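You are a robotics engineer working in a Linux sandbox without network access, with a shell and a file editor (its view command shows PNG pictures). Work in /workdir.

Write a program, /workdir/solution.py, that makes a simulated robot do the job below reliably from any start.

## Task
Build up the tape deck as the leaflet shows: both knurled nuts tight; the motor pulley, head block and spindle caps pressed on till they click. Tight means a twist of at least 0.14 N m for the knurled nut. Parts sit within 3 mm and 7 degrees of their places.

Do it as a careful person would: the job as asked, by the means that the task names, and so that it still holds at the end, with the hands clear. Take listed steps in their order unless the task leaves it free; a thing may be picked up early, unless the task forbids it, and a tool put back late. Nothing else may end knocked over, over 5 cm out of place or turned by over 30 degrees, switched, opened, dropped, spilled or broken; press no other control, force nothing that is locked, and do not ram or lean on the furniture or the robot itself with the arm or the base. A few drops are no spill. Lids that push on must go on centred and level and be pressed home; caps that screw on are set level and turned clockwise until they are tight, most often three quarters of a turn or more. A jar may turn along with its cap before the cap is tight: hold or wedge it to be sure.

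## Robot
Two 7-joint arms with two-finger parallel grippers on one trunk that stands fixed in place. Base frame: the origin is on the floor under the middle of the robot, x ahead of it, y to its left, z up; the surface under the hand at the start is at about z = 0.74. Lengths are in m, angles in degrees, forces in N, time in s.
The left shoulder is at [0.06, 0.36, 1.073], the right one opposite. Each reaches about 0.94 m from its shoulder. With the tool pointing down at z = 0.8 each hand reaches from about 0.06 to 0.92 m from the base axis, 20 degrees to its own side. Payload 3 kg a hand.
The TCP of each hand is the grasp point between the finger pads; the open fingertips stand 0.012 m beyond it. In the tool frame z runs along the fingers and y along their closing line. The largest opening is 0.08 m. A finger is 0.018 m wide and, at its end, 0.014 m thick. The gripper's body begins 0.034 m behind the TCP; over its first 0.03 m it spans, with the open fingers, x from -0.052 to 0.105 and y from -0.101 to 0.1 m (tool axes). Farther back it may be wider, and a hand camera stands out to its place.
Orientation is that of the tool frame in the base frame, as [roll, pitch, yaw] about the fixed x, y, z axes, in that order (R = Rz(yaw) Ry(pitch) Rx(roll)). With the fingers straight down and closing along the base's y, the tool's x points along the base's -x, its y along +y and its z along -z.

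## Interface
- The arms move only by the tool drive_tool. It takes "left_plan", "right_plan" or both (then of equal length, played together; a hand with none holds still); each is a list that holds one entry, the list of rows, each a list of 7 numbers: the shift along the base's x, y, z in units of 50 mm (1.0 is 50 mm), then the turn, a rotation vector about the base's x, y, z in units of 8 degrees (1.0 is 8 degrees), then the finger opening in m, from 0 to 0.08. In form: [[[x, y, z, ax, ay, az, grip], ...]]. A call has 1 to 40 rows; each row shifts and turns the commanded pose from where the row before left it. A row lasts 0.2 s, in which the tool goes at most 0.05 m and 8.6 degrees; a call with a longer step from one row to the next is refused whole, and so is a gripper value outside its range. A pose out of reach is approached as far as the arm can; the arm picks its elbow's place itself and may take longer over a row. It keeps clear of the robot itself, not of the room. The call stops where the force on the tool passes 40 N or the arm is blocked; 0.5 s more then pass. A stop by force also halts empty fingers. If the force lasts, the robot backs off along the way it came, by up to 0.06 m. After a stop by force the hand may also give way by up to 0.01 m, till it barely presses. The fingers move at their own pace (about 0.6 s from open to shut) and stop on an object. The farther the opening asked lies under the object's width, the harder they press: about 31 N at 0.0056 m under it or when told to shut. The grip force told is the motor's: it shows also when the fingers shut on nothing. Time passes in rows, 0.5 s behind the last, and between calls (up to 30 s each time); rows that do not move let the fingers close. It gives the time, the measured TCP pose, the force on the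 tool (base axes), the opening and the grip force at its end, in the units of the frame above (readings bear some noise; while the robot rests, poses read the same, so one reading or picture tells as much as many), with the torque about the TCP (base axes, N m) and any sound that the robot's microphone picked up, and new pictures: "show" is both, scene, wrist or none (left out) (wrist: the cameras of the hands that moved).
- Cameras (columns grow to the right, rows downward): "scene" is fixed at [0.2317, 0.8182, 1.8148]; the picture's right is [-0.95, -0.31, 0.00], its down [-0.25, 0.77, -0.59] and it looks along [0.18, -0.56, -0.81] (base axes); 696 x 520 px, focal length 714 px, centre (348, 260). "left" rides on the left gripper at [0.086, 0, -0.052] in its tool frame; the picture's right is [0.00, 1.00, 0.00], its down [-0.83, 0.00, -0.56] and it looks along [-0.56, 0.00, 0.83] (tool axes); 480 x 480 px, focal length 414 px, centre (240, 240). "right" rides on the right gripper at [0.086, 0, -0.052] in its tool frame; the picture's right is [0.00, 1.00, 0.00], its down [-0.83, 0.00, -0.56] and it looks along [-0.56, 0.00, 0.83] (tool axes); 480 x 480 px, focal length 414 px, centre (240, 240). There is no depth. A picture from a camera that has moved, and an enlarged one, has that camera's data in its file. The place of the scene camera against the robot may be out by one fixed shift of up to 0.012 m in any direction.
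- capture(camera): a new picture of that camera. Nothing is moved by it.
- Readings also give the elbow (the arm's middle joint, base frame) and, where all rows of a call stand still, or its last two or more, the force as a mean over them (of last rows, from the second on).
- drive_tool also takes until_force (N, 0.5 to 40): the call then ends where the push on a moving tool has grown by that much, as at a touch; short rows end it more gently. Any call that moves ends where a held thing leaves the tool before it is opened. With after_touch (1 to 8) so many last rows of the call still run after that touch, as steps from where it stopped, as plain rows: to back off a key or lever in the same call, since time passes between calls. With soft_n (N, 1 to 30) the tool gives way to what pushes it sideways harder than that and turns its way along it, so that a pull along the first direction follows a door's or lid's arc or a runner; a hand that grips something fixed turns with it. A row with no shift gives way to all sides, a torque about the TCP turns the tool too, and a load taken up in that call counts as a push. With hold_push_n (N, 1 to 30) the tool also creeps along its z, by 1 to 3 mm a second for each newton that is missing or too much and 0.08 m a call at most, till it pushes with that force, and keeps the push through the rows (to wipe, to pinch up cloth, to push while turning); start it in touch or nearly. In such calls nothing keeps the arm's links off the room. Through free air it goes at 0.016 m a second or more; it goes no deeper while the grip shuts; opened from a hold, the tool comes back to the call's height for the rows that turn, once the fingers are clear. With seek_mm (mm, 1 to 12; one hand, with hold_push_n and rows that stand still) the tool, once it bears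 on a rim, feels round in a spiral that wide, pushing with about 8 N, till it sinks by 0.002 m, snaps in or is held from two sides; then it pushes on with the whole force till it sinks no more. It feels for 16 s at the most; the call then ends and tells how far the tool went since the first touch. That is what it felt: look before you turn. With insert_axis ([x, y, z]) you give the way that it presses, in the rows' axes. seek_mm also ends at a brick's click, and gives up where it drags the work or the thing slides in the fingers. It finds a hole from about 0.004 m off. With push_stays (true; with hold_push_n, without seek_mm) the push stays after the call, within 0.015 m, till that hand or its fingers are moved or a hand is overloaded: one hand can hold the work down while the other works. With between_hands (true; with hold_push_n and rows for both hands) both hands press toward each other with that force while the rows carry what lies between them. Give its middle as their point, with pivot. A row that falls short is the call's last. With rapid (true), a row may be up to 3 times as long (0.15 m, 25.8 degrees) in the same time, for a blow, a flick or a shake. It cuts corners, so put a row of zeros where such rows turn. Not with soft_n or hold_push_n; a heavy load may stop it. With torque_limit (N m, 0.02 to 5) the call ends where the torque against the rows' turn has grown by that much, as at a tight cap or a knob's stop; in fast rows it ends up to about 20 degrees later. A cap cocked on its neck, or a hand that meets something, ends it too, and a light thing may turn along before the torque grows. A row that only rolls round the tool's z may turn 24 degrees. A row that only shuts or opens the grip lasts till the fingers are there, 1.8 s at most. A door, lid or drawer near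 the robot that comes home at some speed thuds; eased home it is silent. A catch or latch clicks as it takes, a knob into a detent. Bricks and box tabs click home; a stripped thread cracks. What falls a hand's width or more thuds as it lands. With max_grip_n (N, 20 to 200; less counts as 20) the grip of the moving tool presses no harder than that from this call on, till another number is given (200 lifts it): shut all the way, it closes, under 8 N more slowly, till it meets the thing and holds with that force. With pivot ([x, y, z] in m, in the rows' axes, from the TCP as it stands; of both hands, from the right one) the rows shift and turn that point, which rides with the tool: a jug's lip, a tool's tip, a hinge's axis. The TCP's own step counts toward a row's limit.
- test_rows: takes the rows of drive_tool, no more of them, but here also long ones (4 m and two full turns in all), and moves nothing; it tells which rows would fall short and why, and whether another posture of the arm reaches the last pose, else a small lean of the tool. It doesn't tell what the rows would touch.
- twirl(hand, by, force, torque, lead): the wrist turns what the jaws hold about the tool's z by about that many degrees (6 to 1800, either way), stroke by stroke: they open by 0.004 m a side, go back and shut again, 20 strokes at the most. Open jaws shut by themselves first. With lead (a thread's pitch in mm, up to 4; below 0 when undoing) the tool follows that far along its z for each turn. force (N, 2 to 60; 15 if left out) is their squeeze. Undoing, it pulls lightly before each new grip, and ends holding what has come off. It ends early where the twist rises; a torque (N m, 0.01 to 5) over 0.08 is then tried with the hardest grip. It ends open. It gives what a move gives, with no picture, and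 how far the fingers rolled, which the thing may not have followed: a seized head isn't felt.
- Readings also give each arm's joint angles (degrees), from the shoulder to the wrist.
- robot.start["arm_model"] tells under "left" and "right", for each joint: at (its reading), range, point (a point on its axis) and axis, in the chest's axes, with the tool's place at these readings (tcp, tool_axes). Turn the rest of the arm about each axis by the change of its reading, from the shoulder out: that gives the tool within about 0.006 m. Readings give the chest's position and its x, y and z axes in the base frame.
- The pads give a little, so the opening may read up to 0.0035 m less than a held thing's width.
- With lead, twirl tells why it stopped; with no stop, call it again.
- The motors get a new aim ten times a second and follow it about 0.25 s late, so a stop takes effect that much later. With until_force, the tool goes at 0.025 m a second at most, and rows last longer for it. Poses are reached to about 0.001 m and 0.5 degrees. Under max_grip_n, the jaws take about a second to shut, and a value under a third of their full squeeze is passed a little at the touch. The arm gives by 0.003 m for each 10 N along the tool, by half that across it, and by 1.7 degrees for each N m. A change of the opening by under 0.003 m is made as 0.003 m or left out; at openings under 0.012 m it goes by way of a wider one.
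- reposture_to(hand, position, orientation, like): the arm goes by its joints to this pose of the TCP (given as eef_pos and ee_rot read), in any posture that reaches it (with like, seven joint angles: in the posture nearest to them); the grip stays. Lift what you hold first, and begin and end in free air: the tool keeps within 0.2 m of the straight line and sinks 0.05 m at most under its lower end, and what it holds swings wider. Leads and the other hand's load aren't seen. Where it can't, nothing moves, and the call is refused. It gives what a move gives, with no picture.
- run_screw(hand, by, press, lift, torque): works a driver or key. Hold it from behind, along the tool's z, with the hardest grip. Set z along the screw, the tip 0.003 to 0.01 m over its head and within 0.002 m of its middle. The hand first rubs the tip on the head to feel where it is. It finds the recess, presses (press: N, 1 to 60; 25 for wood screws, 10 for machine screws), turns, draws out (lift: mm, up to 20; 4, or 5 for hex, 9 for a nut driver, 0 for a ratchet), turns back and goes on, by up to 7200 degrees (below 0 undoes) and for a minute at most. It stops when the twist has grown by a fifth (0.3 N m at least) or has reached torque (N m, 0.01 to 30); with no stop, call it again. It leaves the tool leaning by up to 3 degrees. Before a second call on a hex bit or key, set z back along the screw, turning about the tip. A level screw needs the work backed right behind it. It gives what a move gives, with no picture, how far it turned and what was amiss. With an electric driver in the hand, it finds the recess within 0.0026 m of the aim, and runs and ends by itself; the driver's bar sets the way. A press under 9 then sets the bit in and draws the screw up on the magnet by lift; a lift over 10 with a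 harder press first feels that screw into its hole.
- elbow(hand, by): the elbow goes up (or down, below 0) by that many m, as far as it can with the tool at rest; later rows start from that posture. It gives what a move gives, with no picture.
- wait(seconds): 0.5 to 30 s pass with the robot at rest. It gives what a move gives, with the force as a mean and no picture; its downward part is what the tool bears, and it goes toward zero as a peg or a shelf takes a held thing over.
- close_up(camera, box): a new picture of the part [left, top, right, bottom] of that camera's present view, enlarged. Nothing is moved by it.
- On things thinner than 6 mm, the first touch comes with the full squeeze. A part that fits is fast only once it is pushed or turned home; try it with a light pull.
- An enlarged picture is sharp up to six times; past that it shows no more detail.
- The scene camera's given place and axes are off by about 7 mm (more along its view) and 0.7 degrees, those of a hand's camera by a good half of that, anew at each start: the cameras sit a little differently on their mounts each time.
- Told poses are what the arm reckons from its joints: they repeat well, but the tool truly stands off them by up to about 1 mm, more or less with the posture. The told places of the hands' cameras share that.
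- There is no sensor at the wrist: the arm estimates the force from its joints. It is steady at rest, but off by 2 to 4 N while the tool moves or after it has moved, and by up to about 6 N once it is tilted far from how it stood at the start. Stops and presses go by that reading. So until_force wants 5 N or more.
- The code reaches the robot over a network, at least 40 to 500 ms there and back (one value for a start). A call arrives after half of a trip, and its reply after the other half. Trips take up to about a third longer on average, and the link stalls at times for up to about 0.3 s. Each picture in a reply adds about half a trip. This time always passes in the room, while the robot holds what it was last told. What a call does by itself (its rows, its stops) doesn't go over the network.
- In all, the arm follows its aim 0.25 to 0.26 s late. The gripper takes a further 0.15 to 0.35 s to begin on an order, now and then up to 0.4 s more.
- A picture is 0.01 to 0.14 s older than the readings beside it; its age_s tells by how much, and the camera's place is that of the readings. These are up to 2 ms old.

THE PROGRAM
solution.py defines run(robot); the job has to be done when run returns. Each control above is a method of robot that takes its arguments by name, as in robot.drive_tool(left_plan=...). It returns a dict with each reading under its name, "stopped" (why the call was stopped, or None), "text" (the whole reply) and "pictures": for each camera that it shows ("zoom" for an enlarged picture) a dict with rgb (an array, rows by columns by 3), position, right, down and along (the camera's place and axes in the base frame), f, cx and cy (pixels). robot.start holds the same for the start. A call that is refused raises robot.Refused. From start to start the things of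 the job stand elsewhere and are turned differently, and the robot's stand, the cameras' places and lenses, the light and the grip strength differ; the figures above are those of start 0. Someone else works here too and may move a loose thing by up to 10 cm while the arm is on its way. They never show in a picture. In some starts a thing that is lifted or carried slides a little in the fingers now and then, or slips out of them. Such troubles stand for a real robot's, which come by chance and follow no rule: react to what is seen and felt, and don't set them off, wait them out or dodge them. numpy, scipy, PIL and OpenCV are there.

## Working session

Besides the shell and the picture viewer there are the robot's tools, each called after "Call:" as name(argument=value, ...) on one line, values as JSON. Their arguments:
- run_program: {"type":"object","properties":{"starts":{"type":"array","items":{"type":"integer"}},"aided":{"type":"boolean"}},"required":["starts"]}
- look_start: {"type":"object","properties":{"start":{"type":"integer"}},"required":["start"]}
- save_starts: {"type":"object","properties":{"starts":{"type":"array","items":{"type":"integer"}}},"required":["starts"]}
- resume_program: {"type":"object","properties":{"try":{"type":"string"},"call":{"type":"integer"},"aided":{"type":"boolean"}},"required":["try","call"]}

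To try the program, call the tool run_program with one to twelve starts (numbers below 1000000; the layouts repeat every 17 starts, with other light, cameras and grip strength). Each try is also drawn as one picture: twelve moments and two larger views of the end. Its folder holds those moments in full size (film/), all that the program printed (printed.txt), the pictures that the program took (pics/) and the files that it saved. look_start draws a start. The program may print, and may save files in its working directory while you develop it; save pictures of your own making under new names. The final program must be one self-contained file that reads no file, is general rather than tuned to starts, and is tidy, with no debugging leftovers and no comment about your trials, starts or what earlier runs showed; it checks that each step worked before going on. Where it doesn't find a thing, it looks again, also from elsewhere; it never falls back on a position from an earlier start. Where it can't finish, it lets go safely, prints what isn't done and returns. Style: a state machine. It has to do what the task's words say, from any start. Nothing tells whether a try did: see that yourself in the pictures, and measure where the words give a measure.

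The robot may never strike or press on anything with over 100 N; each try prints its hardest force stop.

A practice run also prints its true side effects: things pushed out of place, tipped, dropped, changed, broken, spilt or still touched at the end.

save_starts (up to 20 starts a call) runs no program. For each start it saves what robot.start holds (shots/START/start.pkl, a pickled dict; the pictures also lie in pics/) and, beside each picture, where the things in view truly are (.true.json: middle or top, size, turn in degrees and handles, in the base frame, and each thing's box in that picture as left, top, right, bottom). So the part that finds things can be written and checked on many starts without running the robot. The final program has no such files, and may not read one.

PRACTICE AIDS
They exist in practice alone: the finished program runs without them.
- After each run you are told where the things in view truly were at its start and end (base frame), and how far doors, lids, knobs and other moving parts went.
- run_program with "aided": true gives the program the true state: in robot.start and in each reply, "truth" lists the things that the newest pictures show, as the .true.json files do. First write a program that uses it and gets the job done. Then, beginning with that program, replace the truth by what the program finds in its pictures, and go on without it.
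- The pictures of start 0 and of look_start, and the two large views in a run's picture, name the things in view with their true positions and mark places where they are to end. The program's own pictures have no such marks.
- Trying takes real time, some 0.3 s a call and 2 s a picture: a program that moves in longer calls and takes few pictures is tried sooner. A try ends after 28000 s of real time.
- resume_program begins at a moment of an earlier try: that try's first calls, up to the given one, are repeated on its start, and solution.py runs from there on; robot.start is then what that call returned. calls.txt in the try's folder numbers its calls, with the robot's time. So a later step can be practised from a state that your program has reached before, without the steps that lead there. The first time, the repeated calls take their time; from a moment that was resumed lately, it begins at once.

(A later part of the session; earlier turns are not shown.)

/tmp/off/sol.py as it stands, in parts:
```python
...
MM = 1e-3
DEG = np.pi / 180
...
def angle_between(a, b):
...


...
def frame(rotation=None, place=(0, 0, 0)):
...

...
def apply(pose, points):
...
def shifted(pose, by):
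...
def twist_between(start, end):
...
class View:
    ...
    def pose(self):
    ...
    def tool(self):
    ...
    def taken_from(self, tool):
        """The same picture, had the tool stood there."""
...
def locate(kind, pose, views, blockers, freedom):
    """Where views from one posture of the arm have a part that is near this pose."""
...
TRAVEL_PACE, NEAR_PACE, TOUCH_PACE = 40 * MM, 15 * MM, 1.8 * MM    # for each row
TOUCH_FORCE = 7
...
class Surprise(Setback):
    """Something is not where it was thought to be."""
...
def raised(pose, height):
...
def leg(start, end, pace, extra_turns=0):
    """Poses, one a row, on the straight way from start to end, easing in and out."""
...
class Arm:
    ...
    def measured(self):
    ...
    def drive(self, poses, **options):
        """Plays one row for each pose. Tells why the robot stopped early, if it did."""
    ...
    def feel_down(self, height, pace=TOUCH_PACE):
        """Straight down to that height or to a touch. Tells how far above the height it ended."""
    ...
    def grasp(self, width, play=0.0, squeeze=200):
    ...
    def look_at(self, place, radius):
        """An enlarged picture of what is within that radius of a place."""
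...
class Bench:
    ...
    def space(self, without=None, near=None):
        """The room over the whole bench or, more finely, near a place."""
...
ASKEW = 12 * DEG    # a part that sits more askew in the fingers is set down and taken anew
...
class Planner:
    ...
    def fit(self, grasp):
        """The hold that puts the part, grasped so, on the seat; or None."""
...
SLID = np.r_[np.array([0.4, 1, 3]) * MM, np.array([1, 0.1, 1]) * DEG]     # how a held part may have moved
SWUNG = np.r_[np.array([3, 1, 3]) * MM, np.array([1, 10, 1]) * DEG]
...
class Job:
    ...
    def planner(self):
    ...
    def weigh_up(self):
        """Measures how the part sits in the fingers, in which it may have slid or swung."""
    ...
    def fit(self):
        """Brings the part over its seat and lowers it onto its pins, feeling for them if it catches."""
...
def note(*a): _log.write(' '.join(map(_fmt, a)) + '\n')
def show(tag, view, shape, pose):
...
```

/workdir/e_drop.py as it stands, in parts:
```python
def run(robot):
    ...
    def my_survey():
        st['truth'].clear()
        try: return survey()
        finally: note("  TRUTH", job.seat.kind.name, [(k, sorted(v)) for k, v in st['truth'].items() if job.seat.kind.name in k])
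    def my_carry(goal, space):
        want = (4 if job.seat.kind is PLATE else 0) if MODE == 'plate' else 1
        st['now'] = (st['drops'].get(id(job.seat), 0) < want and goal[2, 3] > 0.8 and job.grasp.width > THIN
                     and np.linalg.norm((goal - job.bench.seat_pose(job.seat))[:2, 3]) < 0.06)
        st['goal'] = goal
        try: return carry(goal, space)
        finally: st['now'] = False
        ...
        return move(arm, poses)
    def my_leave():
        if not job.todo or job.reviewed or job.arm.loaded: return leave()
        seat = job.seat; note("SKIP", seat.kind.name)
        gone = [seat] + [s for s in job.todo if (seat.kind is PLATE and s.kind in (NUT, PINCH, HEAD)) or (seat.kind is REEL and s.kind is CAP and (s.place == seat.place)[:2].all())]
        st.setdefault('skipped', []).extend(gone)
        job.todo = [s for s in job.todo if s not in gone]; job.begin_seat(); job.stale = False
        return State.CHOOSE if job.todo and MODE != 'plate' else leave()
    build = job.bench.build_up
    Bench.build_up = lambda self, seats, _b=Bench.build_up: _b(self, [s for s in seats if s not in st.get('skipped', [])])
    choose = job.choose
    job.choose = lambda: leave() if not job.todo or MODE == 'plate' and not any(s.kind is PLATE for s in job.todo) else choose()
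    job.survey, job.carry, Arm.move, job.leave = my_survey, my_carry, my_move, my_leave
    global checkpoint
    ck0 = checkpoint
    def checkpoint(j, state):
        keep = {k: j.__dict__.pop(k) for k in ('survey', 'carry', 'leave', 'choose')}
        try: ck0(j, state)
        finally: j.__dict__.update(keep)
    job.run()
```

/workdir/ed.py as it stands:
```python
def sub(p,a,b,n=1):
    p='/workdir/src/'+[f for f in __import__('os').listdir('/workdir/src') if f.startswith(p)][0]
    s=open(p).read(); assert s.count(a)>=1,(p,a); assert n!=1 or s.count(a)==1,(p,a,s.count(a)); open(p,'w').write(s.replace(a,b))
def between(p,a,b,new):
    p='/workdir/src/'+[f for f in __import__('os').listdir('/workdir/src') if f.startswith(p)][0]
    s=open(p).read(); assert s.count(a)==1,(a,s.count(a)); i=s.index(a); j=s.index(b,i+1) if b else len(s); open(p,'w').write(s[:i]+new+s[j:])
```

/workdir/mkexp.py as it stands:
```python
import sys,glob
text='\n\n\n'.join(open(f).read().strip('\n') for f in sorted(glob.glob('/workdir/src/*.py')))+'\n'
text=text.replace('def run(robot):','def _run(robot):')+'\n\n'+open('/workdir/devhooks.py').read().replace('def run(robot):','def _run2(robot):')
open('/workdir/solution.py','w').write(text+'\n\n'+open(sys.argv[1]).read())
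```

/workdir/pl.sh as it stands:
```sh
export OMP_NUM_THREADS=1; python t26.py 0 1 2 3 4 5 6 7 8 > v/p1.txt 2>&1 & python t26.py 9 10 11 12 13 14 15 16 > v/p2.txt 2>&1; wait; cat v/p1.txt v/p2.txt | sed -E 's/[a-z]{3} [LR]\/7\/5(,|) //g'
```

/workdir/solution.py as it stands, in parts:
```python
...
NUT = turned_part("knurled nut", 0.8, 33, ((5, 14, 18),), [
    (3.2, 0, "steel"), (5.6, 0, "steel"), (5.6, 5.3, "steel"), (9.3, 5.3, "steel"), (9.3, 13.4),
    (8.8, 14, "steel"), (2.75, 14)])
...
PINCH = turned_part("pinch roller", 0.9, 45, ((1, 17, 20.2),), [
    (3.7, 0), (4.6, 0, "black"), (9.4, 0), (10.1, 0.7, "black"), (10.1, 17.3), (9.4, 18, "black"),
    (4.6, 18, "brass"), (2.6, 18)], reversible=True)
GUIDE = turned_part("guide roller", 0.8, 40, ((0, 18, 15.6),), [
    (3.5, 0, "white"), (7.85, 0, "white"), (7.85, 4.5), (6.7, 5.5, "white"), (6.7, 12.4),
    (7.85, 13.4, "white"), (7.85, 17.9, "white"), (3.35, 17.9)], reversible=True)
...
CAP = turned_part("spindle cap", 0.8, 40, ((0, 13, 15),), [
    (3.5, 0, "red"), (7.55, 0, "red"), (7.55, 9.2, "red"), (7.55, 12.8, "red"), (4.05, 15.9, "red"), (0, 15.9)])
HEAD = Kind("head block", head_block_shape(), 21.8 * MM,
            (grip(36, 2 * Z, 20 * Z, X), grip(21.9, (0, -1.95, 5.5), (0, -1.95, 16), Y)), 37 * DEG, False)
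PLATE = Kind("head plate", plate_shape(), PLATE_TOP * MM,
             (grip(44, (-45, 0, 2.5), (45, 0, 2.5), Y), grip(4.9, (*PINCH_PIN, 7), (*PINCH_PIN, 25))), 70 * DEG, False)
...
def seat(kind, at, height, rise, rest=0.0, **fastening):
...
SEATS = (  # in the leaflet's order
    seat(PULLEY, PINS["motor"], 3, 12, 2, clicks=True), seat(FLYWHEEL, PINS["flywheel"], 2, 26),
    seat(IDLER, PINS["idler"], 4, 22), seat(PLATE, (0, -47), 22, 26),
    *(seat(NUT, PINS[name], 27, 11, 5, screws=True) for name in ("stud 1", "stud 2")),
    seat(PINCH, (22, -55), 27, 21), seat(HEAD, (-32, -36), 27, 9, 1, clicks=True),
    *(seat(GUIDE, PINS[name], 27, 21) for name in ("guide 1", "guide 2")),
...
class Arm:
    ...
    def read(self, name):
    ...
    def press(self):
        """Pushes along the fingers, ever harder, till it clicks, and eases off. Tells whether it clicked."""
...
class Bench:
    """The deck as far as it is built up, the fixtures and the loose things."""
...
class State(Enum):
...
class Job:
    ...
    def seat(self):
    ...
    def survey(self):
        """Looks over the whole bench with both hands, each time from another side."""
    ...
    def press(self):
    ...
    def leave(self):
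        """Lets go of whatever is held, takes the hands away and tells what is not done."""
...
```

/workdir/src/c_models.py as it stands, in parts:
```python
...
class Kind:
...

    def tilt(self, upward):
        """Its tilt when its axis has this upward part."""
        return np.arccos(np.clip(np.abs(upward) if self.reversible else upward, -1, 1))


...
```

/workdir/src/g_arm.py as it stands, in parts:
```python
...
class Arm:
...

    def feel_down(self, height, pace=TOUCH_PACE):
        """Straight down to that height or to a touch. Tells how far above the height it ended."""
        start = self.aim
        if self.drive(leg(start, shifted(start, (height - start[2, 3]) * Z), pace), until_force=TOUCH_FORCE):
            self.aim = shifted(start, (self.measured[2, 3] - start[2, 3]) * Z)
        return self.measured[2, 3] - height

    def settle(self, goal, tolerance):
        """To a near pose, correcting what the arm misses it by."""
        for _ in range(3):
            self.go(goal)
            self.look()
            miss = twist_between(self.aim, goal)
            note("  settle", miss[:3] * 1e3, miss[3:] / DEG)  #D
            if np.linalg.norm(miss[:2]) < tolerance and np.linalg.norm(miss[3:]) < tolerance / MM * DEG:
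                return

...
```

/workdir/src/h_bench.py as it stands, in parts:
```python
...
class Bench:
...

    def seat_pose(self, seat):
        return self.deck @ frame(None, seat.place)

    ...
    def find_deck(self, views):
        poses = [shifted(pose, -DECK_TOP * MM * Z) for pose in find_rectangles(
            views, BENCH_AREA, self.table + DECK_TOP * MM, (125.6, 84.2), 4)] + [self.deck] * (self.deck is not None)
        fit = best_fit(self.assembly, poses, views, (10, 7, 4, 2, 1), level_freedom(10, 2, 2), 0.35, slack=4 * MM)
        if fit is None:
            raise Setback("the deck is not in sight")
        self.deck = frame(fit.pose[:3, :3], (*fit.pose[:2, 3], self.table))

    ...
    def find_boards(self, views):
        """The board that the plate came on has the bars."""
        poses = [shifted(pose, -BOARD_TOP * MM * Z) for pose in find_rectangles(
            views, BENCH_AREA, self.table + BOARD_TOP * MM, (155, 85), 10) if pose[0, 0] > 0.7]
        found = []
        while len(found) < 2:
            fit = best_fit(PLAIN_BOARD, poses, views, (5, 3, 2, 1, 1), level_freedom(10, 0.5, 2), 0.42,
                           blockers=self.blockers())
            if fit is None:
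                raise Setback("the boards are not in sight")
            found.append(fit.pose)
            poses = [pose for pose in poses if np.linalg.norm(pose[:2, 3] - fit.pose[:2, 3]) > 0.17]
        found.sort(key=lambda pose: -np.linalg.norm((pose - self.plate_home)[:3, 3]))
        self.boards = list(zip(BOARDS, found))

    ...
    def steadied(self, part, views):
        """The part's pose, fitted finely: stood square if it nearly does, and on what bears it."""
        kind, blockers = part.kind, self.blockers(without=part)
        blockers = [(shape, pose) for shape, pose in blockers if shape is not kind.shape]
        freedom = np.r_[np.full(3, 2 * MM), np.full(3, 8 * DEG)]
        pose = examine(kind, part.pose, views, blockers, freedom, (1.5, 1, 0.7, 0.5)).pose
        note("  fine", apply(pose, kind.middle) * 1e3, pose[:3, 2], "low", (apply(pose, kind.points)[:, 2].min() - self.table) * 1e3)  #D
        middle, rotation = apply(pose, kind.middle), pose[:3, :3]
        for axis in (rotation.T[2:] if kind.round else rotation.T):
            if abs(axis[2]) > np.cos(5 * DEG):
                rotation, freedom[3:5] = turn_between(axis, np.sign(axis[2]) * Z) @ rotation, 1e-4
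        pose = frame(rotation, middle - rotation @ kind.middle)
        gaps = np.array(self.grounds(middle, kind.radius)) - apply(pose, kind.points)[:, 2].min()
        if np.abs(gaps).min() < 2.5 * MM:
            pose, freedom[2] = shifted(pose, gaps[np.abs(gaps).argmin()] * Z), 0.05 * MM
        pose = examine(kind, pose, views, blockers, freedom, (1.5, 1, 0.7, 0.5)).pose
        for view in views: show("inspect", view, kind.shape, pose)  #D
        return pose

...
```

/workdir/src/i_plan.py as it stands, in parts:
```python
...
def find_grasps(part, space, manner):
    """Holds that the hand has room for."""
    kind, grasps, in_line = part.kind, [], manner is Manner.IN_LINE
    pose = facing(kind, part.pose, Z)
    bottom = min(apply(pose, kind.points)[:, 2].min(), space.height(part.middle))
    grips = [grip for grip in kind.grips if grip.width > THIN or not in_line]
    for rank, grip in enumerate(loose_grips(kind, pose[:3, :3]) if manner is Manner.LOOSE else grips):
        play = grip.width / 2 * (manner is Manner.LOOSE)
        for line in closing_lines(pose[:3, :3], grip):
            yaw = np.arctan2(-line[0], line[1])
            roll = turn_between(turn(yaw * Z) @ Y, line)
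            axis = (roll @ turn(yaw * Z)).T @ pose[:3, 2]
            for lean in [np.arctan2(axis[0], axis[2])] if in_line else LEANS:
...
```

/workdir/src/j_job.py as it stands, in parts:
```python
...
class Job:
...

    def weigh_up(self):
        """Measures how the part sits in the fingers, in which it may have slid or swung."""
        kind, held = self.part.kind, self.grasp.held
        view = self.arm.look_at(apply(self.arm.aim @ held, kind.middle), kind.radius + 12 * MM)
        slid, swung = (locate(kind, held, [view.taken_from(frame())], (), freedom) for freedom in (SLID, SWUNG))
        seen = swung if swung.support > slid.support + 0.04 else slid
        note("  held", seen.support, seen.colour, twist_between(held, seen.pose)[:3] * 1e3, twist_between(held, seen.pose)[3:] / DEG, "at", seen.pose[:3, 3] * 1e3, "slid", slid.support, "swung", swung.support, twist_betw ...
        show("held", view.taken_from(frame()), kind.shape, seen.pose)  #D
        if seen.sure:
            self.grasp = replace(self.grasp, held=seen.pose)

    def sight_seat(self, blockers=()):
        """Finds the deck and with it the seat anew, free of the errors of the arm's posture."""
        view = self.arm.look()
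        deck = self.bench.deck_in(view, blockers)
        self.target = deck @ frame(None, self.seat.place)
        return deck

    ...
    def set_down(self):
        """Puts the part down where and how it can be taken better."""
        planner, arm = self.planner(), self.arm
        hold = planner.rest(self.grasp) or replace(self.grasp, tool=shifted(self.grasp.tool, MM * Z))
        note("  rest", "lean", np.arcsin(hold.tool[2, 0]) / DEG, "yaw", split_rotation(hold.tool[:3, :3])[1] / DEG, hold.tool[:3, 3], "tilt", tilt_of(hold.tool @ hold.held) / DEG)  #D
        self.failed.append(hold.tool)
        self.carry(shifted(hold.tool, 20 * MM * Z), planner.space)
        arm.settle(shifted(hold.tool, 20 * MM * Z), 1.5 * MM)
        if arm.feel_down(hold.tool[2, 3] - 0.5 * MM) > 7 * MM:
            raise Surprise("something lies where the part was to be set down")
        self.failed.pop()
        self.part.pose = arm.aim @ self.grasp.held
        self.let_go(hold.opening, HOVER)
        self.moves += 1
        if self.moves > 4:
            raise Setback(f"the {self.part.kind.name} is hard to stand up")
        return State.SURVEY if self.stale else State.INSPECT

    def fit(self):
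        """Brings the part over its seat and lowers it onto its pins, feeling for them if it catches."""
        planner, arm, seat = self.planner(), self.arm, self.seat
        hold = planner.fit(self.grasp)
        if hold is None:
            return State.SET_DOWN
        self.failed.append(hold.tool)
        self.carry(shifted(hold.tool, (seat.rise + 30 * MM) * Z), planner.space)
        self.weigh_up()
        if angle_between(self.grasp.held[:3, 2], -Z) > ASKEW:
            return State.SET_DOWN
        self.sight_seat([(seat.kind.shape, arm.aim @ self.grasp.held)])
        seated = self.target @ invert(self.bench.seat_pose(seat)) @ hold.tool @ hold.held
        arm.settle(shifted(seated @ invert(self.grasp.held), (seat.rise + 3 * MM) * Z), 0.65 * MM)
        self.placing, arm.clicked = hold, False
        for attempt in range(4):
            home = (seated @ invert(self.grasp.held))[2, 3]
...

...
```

```bash
cd /workdir && python - <<'E'
from ed import *
between('j_','    def weigh_up(self):','    def sight_seat','''    def weigh_up(self):
        """Measures how the part sits in the fingers, in which it may have slid or swung. Tells if that worked."""
        kind, held, down = self.part.kind, self.grasp.held, -self.arm.aim[2, :3]
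        view = self.arm.look_at(apply(self.arm.aim @ held, kind.middle), kind.radius + 12 * MM).taken_from(frame())
        sightings = [(locate(kind, shifted(held, slide * MM * down), [view], (), freedom),
                      0.04 * ((slide > 0) + (freedom is SWUNG)))
                     for slide in (0, 7, 14) for freedom in (SLID, SWUNG)]
        seen, _ = max(sightings, key=lambda pair: pair[0].support - pair[1])
        note("  held", seen.support, seen.colour, twist_between(held, seen.pose)[:3] * 1e3, twist_between(held, seen.pose)[3:] / DEG, "at", seen.pose[:3, 3] * 1e3)  #D
        show("held", view, kind.shape, seen.pose)  #D
        if seen.sure:
            self.grasp = replace(self.grasp, held=seen.pose)
        return seen.sure

''')
sub('j_','''        self.weigh_up()
        if angle_between(self.grasp.held[:3, 2], -Z) > ASKEW:
''','''        if not self.weigh_up() or angle_between(self.grasp.held[:3, 2], -Z) > ASKEW:
''')
sub('j_','''        if arm.feel_down(hold.tool[2, 3] - 0.5 * MM) > 7 * MM:
            raise Surprise(''','''        if (arm.feel_down(hold.tool[2, 3] - 0.5 * MM) > 7 * MM and self.weigh_up()
                and kind.bottom(arm.aim @ self.grasp.held) > kind.bottom(hold.tool @ hold.held) + 7 * MM):
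            raise Surprise(''')
sub('j_','''        planner, arm = self.planner(), self.arm
        hold = planner.rest''','''        planner, arm, kind = self.planner(), self.arm, self.part.kind
        hold = planner.rest''')
sub('j_','f"the {self.part.kind.name} is hard to stand up"','f"the {kind.name} is hard to stand up"')
sub('c_','''    def tilt(self, upward):''','''    def bottom(self, pose):
        """The height of its lowest point."""
        return float(apply(pose, self.points)[:, 2].min())

    def tilt(self, upward):''')
sub('i_','min(apply(pose, kind.points)[:, 2].min(), space.height','min(kind.bottom(pose), space.height')
sub('h_','- apply(pose, kind.points)[:, 2].min()\n','- kind.bottom(pose)\n')
between('g_','    def feel_down(self','    def settle','''    def feel_down(self, height, pace=TOUCH_PACE):
        """Straight down to that height or to a touch, the last bit slowly. Tells how far above it ended."""
        start = self.aim
        end = shifted(start, (height - start[2, 3]) * Z)
        near = raised(end, min(height + 3 * MM, start[2, 3]))
        if self.drive(leg(start, near, pace) + leg(near, end, MM), until_force=TOUCH_FORCE):
            self.aim = shifted(start, (self.measured[2, 3] - start[2, 3]) * Z)
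        return self.measured[2, 3] - height

''')
sub('h_','self.deck = frame(fit.pose[:3, :3], (*fit.pose[:2, 3], self.table))','self.deck = self.on_table(fit.pose)')
sub('h_','found.append(fit.pose)','found.append(self.on_table(fit.pose))')
sub('h_','''    def seat_pose(self, seat):''','''    def on_table(self, pose):
        return frame(pose[:3, :3], (*pose[:2, 3], self.table))

    def seat_pose(self, seat):''')
E
cat t26.py; cat u18.py
```

```text
from dev import *
class R: pass
def setup(L):
    b=pickle.load(open(f'data/bench{L}.pkl','rb')); B=Bench(); B.deck=b['deck']; B.leaflet=b['leaflet']; B.boards=list(zip(BOARDS,b['boards'])); B.plate_home=[p for n,p,s in b["loose"] if n=="head plate"][0]
    K={k.name:k for k in (*SMALL_KINDS,PLATE)}
    B.loose=[Sighting(K[n],p,spare=s) for n,p,s in b['loose']]
    r=R(); r.start=pickle.load(open(f'shots/{L}/start.pkl','rb')); return B,[Arm(r,h) for h in HANDS]
def snap(p):
    if tilt_of(facing(p.kind,p.pose,Z))<7*DEG: p.pose=facing(p.kind,p.pose,Z); p.pose=frame(turn_between(p.pose[:3,2],Z)@p.pose[:3,:3],p.pose[:3,3])
def ground(B,p):
    low=apply(p.pose,p.kind.points)[:,2].min()
    g=min(B.grounds(p.middle,p.kind.radius),key=lambda g:abs(g-low))
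    if abs(g-low)<4*MM: p.pose=shifted(p.pose,(g-low)*Z)
def lean(t): return int(round(np.arcsin(t[2,0])/DEG))
if __name__=='__main__':
  for L in map(int,sys.argv[1:]):
    B,arms=setup(L); out=[]; t0=time.time()
    for seat in SEATS:
        part=[p for p in B.loose if p.kind is seat.kind and not p.spare][0]; txt=seat.kind.name[:3]
        for k in range(5):
            snap(part); ground(B,part); P=Planner(B,arms,part,seat,[])
            try: g=P.pick()
            except Setback as e: txt+='!!!NOPICK'; break
            held=g.held; f=P.fit(g)
            lee=B.space(without=part,near=part.middle).best_openings([g.tool],g.width,[(g.opening-g.width)/2])[1][0]
            if f:
                l2=P.seat_space.best_openings([f.tool],f.width,[(f.opening-f.width)/2])[1][0]
                txt+=' %s%s/%.0f/%.0f'%(g.arm.hand[0].upper(),'' if abs(lean(g.tool))<3 else lean(g.tool),lee*1e3,l2*1e3)+('w%d'%(g.width*1e3) if g.width!=part.kind.grips[0].width else ''); break
            r=P.rest(g); new=r.tool@held; t=part.kind.tilt(new[2,2])
            txt+=' [%d %s%d/%.0f>%d t%d]'%(part.tilt/DEG,g.arm.hand[0].upper(),lean(g.tool),lee*1e3,lean(r.tool),t/DEG)+'%s'%('' if (d:=apply(new,part.kind.points)[:,2].min()-P.space.height(apply(new,part.kind.middle)))<5e-4 else 'd%.0f'%(d*1e3))
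            ax=new[:3,2]; goal=Z if t<part.kind.topple else (unit(ax*(1,1,0)) if t<125*DEG else -Z)
            Rn=turn_between(ax,goal)@new[:3,:3]; low=apply(new,part.kind.points)[:,2].min(); mid=apply(new,part.kind.middle)
            part.pose=frame(Rn,mid-Rn@part.kind.middle); part.pose[2,3]+=low-apply(part.pose,part.kind.points)[:,2].min()
        B.loose.remove(part); B.assembly=B.assembly.joined(seat.kind.shape,seat.place); out.append(txt)
    print(L,', '.join(out),'t%d'%(time.time()-t0),flush=True)
from u15 import *
import time
def plan(job):
    t=time.process_time(); job.failed=[]
    try:
        pl=job.planner(); g=pl.pick(); f=pl.fit(g); r=f or pl.rest(g)
        near=job.bench.space(without=job.part,near=job.part.middle); lee=near.best_openings([g.tool],g.width,[(g.opening-g.width)/2])[1][0]
        print('   ',g.arm.hand,'w %.1f o %.1f play %.0f lean %d yaw %d leeway %.1f'%(g.width*1e3,g.opening*1e3,g.play*1e3,np.arcsin(g.tool[2,0])/DEG,S.split_rotation(g.tool[:3,:3])[1]/DEG,lee*1e3),'mid',S.apply(g.held,job.part.kind.middle)*1e3,'FIT' if f else 'rest lean %d yaw %d tilt %d'%(np.arcsin(r.tool[2,0])/DEG,S.split_rotation(r.tool[:3,:3])[1]/DEG,S.tilt_of(r.tool@g.held)/DEG),r.tool[:3,3],'t %.1f'%(time.process_time()-t))
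    except S.Setback as e: print('   ',e,'t %.1f'%(time.process_time()-t))
if __name__=='__main__':
  for s,pat,k in ((85,'take the head plate',0),(95,'beside the flywheel',0),(97,'beside the flywheel',0),(91,'take the knurled',0),(91,'take the guide',0),(99,'take the head',0),(99,'take the spindle',0)):
    r='028_start%d'%s; call,st,l=events(r,pat)[k]; job=ck(r,'%04d_%s'%(call,st)); print(s,pat,call); plan(job)
  r='028_start93'; c=events(r,'hard to stand')[0][0]; call=[x for x,n in ckcalls(r) if n=='PICK' and x<c][-1]; print(93,call); plan(ck(r,'%04d_PICK'%call))
  for s,pat in ((87,'pinch roller is not where'),(87,'guide roller is not where'),(97,'cap is not where')):
    r='028_start%d'%s; call,st,l=events(r,pat)[0]; job=ck(r,'%04d_%s'%(call,st)); arm=min(job.arms,key=lambda a:a.distance(job.part.middle))
    print(s,pat,call,[int(S.split_rotation(t[:3,:3])[1]/DEG) for t in job.planner().lookouts(arm,job.part.middle,4)]); plan(job)
```

```bash
cd /workdir && sed -i "s/B.boards=list(zip(BOARDS,b\['boards'\]))/B.boards=list(zip(BOARDS,map(B.on_table,b['boards'])))/" t26.py && sed -i "s/    t=time.process_time(); job.failed=\[\]/    t=time.process_time(); job.failed=[]; job.bench.boards=[(s,job.bench.on_table(p)) for s,p in job.bench.boards]/" u18.py && cat v/p1.txt v/p2.txt > /tmp/p_old.txt; time bash pl.sh | cut -c1-420
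```

```text
0 mot [86 R-10/7>55 t21] R/7/5, hea L/5/5, spi [90 L-20/7>52 t18]d1 L/7/5 t29
1 mot [86 R-25/5>48 t13]d1 R/7/5, knu [90 R-5/4>-5 t90] [90 R-30/6>50 t9] R/7/5, hea [25 L0/2>-25 t0] L/7/5, gui [89 L-20/7>55 t15] R/7/5, t46
2 mot [86 R-20/7>48 t18] R/7/5, knu [179 R50/7>-22 t107] [90 L-25/7>52 t12] R/7/5, knu [176 L-10/3>52 t114]d1 [90 L-30/7>50 t10] L/7/5, t36
3 mot [87 R-25/4>52 t9] R/7/5, hea [89 L0/3>0 t89] [90 L-20/7>55 t14] L/7/5w21, gui [89 R-15/4>55 t19] R/7/5, spi [91 R0/7>0 t90] [90 R-25/7>52 t12] R/7/5 t76
4 mot [86 R50/3>-25 t11] L/7/5, fly L20/7/5, knu [178 L45/5>-22 t112] [90 R-25/7>52 t12] L/7/5, gui [89 R-15/3>55 t19] L/7/5, spi [140 R30/7>-20 t90] [90 L-25/7>52 t12] R/7/5 t61
5 mot [86 R-30/7>52 t4] R/7/5, hea L/7/5w21, t16
6 mot [86 R0/4>-5 t90] [90 R-25/6>50 t15] R/7/5, t20
7 mot [86 L-10/3>52 t24]d2 L/7/5, fly R19/7/5, t14
8 mot [132 R-20/7>22 t90] [90 L-25/7>52 t12] R/7/5, idl L34/7/5, hea L/7/5w21, t19
9 mot [86 R45/7>-25 t16] L/7/5, pin [89 L-15/4>52 t22]d1 L/7/5, hea [87 L-5/7>-2 t90] [90 L-30/7>55 t4] L/7/5, gui [0 R0/7>0 t0] L/7/5, spi [91 R-20/7>52 t18]d1 R/7/5 t51
10 mot [89 R-20/3>52 t17]d1 R/7/5, idl [30 L5/7>35 t0] L/7/5, ree R22/7/5, spi [88 R-20/7>52 t15] R/7/5, spi [87 L-20/7>52 t14] L/7/5 t34
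11 mot [87 R0/7>2 t89] [90 R-25/7>52 t12] R/7/5, fly L20/7/5, hea [92 L50/3>-28 t14] L/7/5, gui R/6/5, t28
12 mot [86 R-25/7>52 t8] L/7/5, fly L-20/7/5, idl R27/3/5, knu [85 L35/5>-28 t23] L/7/5, hea L26/6/5w21, spi [91 L-20/7>52 t18]d1 L/7/5, spi [87 L-20/7>52 t15] L/7/5 t31
13 mot [86 L-20/5>52 t14] L/7/5, hea L/7/5w21, gui [89 L-20/7>52 t17] R/7/5, spi [0 R0/7>0 t0] L/7/5, t39
14 mot [86 R0/6>2 t88] [90 R-25/7>52 t12] L/7/5, idl R30/7/5, t22
15 mot [86 R50/2>-18 t18]d4 R/7/5w15, pin [89 L35/2>-28 t31]d1 L/7/5, hea L/7/5w21, t23
16 mot [86 R-25/5>50 t11]d1 L/7/5, idl [31 L0/7>-30 t1] L/7/5, hea [26 R29/4>52 t0] R/7/5, gui [89 L-20/5>52 t18]d1 L/7/5, ree R22/7/5, spi [91 R-20/7>52 t18]d1 R/7/5 t31
real	5m22.479s
user	9m38.840s
sys	0m1.974s
```

```bash
cd /workdir && python - <<'E'
s=open('/workdir/e_drop.py').read()
s=s.replace("want = (4 if job.seat.kind is PLATE else 0) if MODE == 'plate' else 1","want = (4 if job.seat.kind is PLATE else 0) if MODE == 'plate' else st.setdefault(('want', id(job.seat)), int(rng.random() < (0.35 if job.seat.kind is PLATE else 0.55)))")
s=s.replace("    build = job.bench.build_up\n","""    press = job.press
    def my_press():
        if rng.random() < 0.3:
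            note("NOPRESS", job.seat.kind.name); return State.RELEASE
        return press()
    empty = Bench.empty_seats
    def my_empty(self, views):
        found = empty(self, views); note("EMPTY", [s.kind.name for s in found])
        if not job.reviewed and not st.get('skipped') and not found:
            found = [[s for s in SEATS if s.kind in (NUT, PINCH, HEAD, GUIDE, CAP)][int(rng.integers(8))]]; note("FAKE", found[0].kind.name)
        return found
    Bench.empty_seats, job.press = my_empty, my_press
""")
s=s.replace("job.choose = lambda: leave() if not job.todo or MODE","job.choose = lambda: leave() if not job.todo and st.get('skipped') or MODE")
s=s.replace("('survey', 'carry', 'leave', 'choose')","('survey', 'carry', 'leave', 'choose', 'press')")
s=s.replace("if not job.todo or job.reviewed or job.arm.loaded: return leave()","if not job.todo or job.reviewed or job.arm.loaded: return leave()")
s=s.replace("        try: return survey()\n        finally: note(\"  TRUTH\", job.seat.kind.name","        try: return survey()\n        finally: note(\"  TRUTH\", job.seat.kind.name")
open('/workdir/e_drop.py','w').write(s)
E
echo half > dropmode.txt; python mkexp.py e_drop.py && python -c "
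import ast;ast.parse(open('/workdir/solution.py').read())"; sed -n 38,70p e_drop.py; python u18.py 2>&1 | cut -c1-200
```

```text
    def my_leave():
        if not job.todo or job.reviewed or job.arm.loaded: return leave()
        seat = job.seat; note("SKIP", seat.kind.name)
        gone = [seat] + [s for s in job.todo if (seat.kind is PLATE and s.kind in (NUT, PINCH, HEAD)) or (seat.kind is REEL and s.kind is CAP and (s.place == seat.place)[:2].all())]
        st.setdefault('skipped', []).extend(gone)
        job.todo = [s for s in job.todo if s not in gone]; job.begin_seat(); job.stale = False
        return State.CHOOSE if job.todo and MODE != 'plate' else leave()
    press = job.press
    def my_press():
        if rng.random() < 0.3:
            note("NOPRESS", job.seat.kind.name); return State.RELEASE
        return press()
    empty = Bench.empty_seats
    def my_empty(self, views):
        found = empty(self, views); note("EMPTY", [s.kind.name for s in found])
        if not job.reviewed and not st.get('skipped') and not found:
            found = [[s for s in SEATS if s.kind in (NUT, PINCH, HEAD, GUIDE, CAP)][int(rng.integers(8))]]; note("FAKE", found[0].kind.name)
        return found
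    Bench.empty_seats, job.press = my_empty, my_press
    Bench.build_up = lambda self, seats, _b=Bench.build_up: _b(self, [s for s in seats if s not in st.get('skipped', [])])
    choose = job.choose
    job.choose = lambda: leave() if not job.todo and st.get('skipped') or MODE == 'plate' and not any(s.kind is PLATE for s in job.todo) else choose()
    job.survey, job.carry, Arm.move, job.leave = my_survey, my_carry, my_move, my_leave
    global checkpoint
    ck0 = checkpoint
    def checkpoint(j, state):
        keep = {k: j.__dict__.pop(k) for k in ('survey', 'carry', 'leave', 'choose', 'press')}
        try: ck0(j, state)
        finally: j.__dict__.update(keep)
    job.run()
85 take the head plate 953
    left w 44.0 o 58.0 play 0 lean 0 yaw 177 leeway 5.0 mid [-39.5  -0.    9.5] FIT [0.466 0.143 0.81 ] t 0.3
95 beside the flywheel 480
    right w 54.6 o 68.6 play 0 lean 55 yaw -46 leeway 5.0 mid [-14.747  -0.      4.726] rest lean -32 yaw 90 tilt 39 [ 0.515 -0.244  0.782] t 3.5
97 beside the flywheel 394
    right w 54.6 o 61.6 play 0 lean -25 yaw 120 leeway 2.8 mid [ 6.749 -0.    11.994] rest lean 55 yaw 180 tilt 46 [ 0.551 -0.068  0.788] t 1.7
91 take the knurled 867
    left w 19.9 o 33.9 play 10 lean -10 yaw -89 leeway 4.0 mid [-3.985 -1.333  9.674] rest lean -12 yaw 180 tilt 88 [0.466 0.269 0.768] t 11.9
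91 take the guide 1541
    right w 23.4 o 33.4 play 12 lean 5 yaw 135 leeway 2.0 mid [-3.508 -0.     9.674] rest lean 5 yaw 0 tilt 90 [ 0.442 -0.18   0.768] t 19.6
99 take the head 1465
    left w 27.1 o 41.1 play 14 lean 0 yaw -105 leeway 7.0 mid [-1.     1.552  7.5  ] rest lean -22 yaw -149 tilt 13 [0.48  0.321 0.768] t 12.5
99 take the spindle 2247
    right w 19.4 o 23.4 play 10 lean 10 yaw 15 leeway 1.0 mid [-1.97  -0.755  9.153] rest lean -25 yaw 90 tilt 112 [ 0.582 -0.168  0.767] t 11.4
93 1409
    left w 36.0 o 50.0 play 0 lean 0 yaw -60 leeway 7.0 mid [0.  0.  6.6] rest lean 0 yaw 180 tilt 0 [0.594 0.325 0.768] t 5.4
87 pinch roller is not where 1237 [-10, -100, -160, -130]
    left w 20.2 o 34.2 play 0 lean 19 yaw 89 leeway 4.0 mid [ 4.65  -0.    11.851] rest lean 20 yaw 119 tilt 0 [0.517 0.391 0.769] t 6.0
87 guide roller is not where 1958 [124, 34, 64, -175]
    left w 15.6 o 29.6 play 0 lean 19 yaw -90 leeway 4.0 mid [ 4.976  0.    10.959] rest lean 20 yaw 180 tilt 0 [ 0.527 -0.096  0.768] t 13.7
97 cap is not where 2567 [1, -88, -178, 61]
    left w 15.0 o 29.0 play 0 lean 0 yaw -105 leeway 4.8 mid [5.5  0.   6.05] FIT [0.575 0.208 0.835] t 1.1
```

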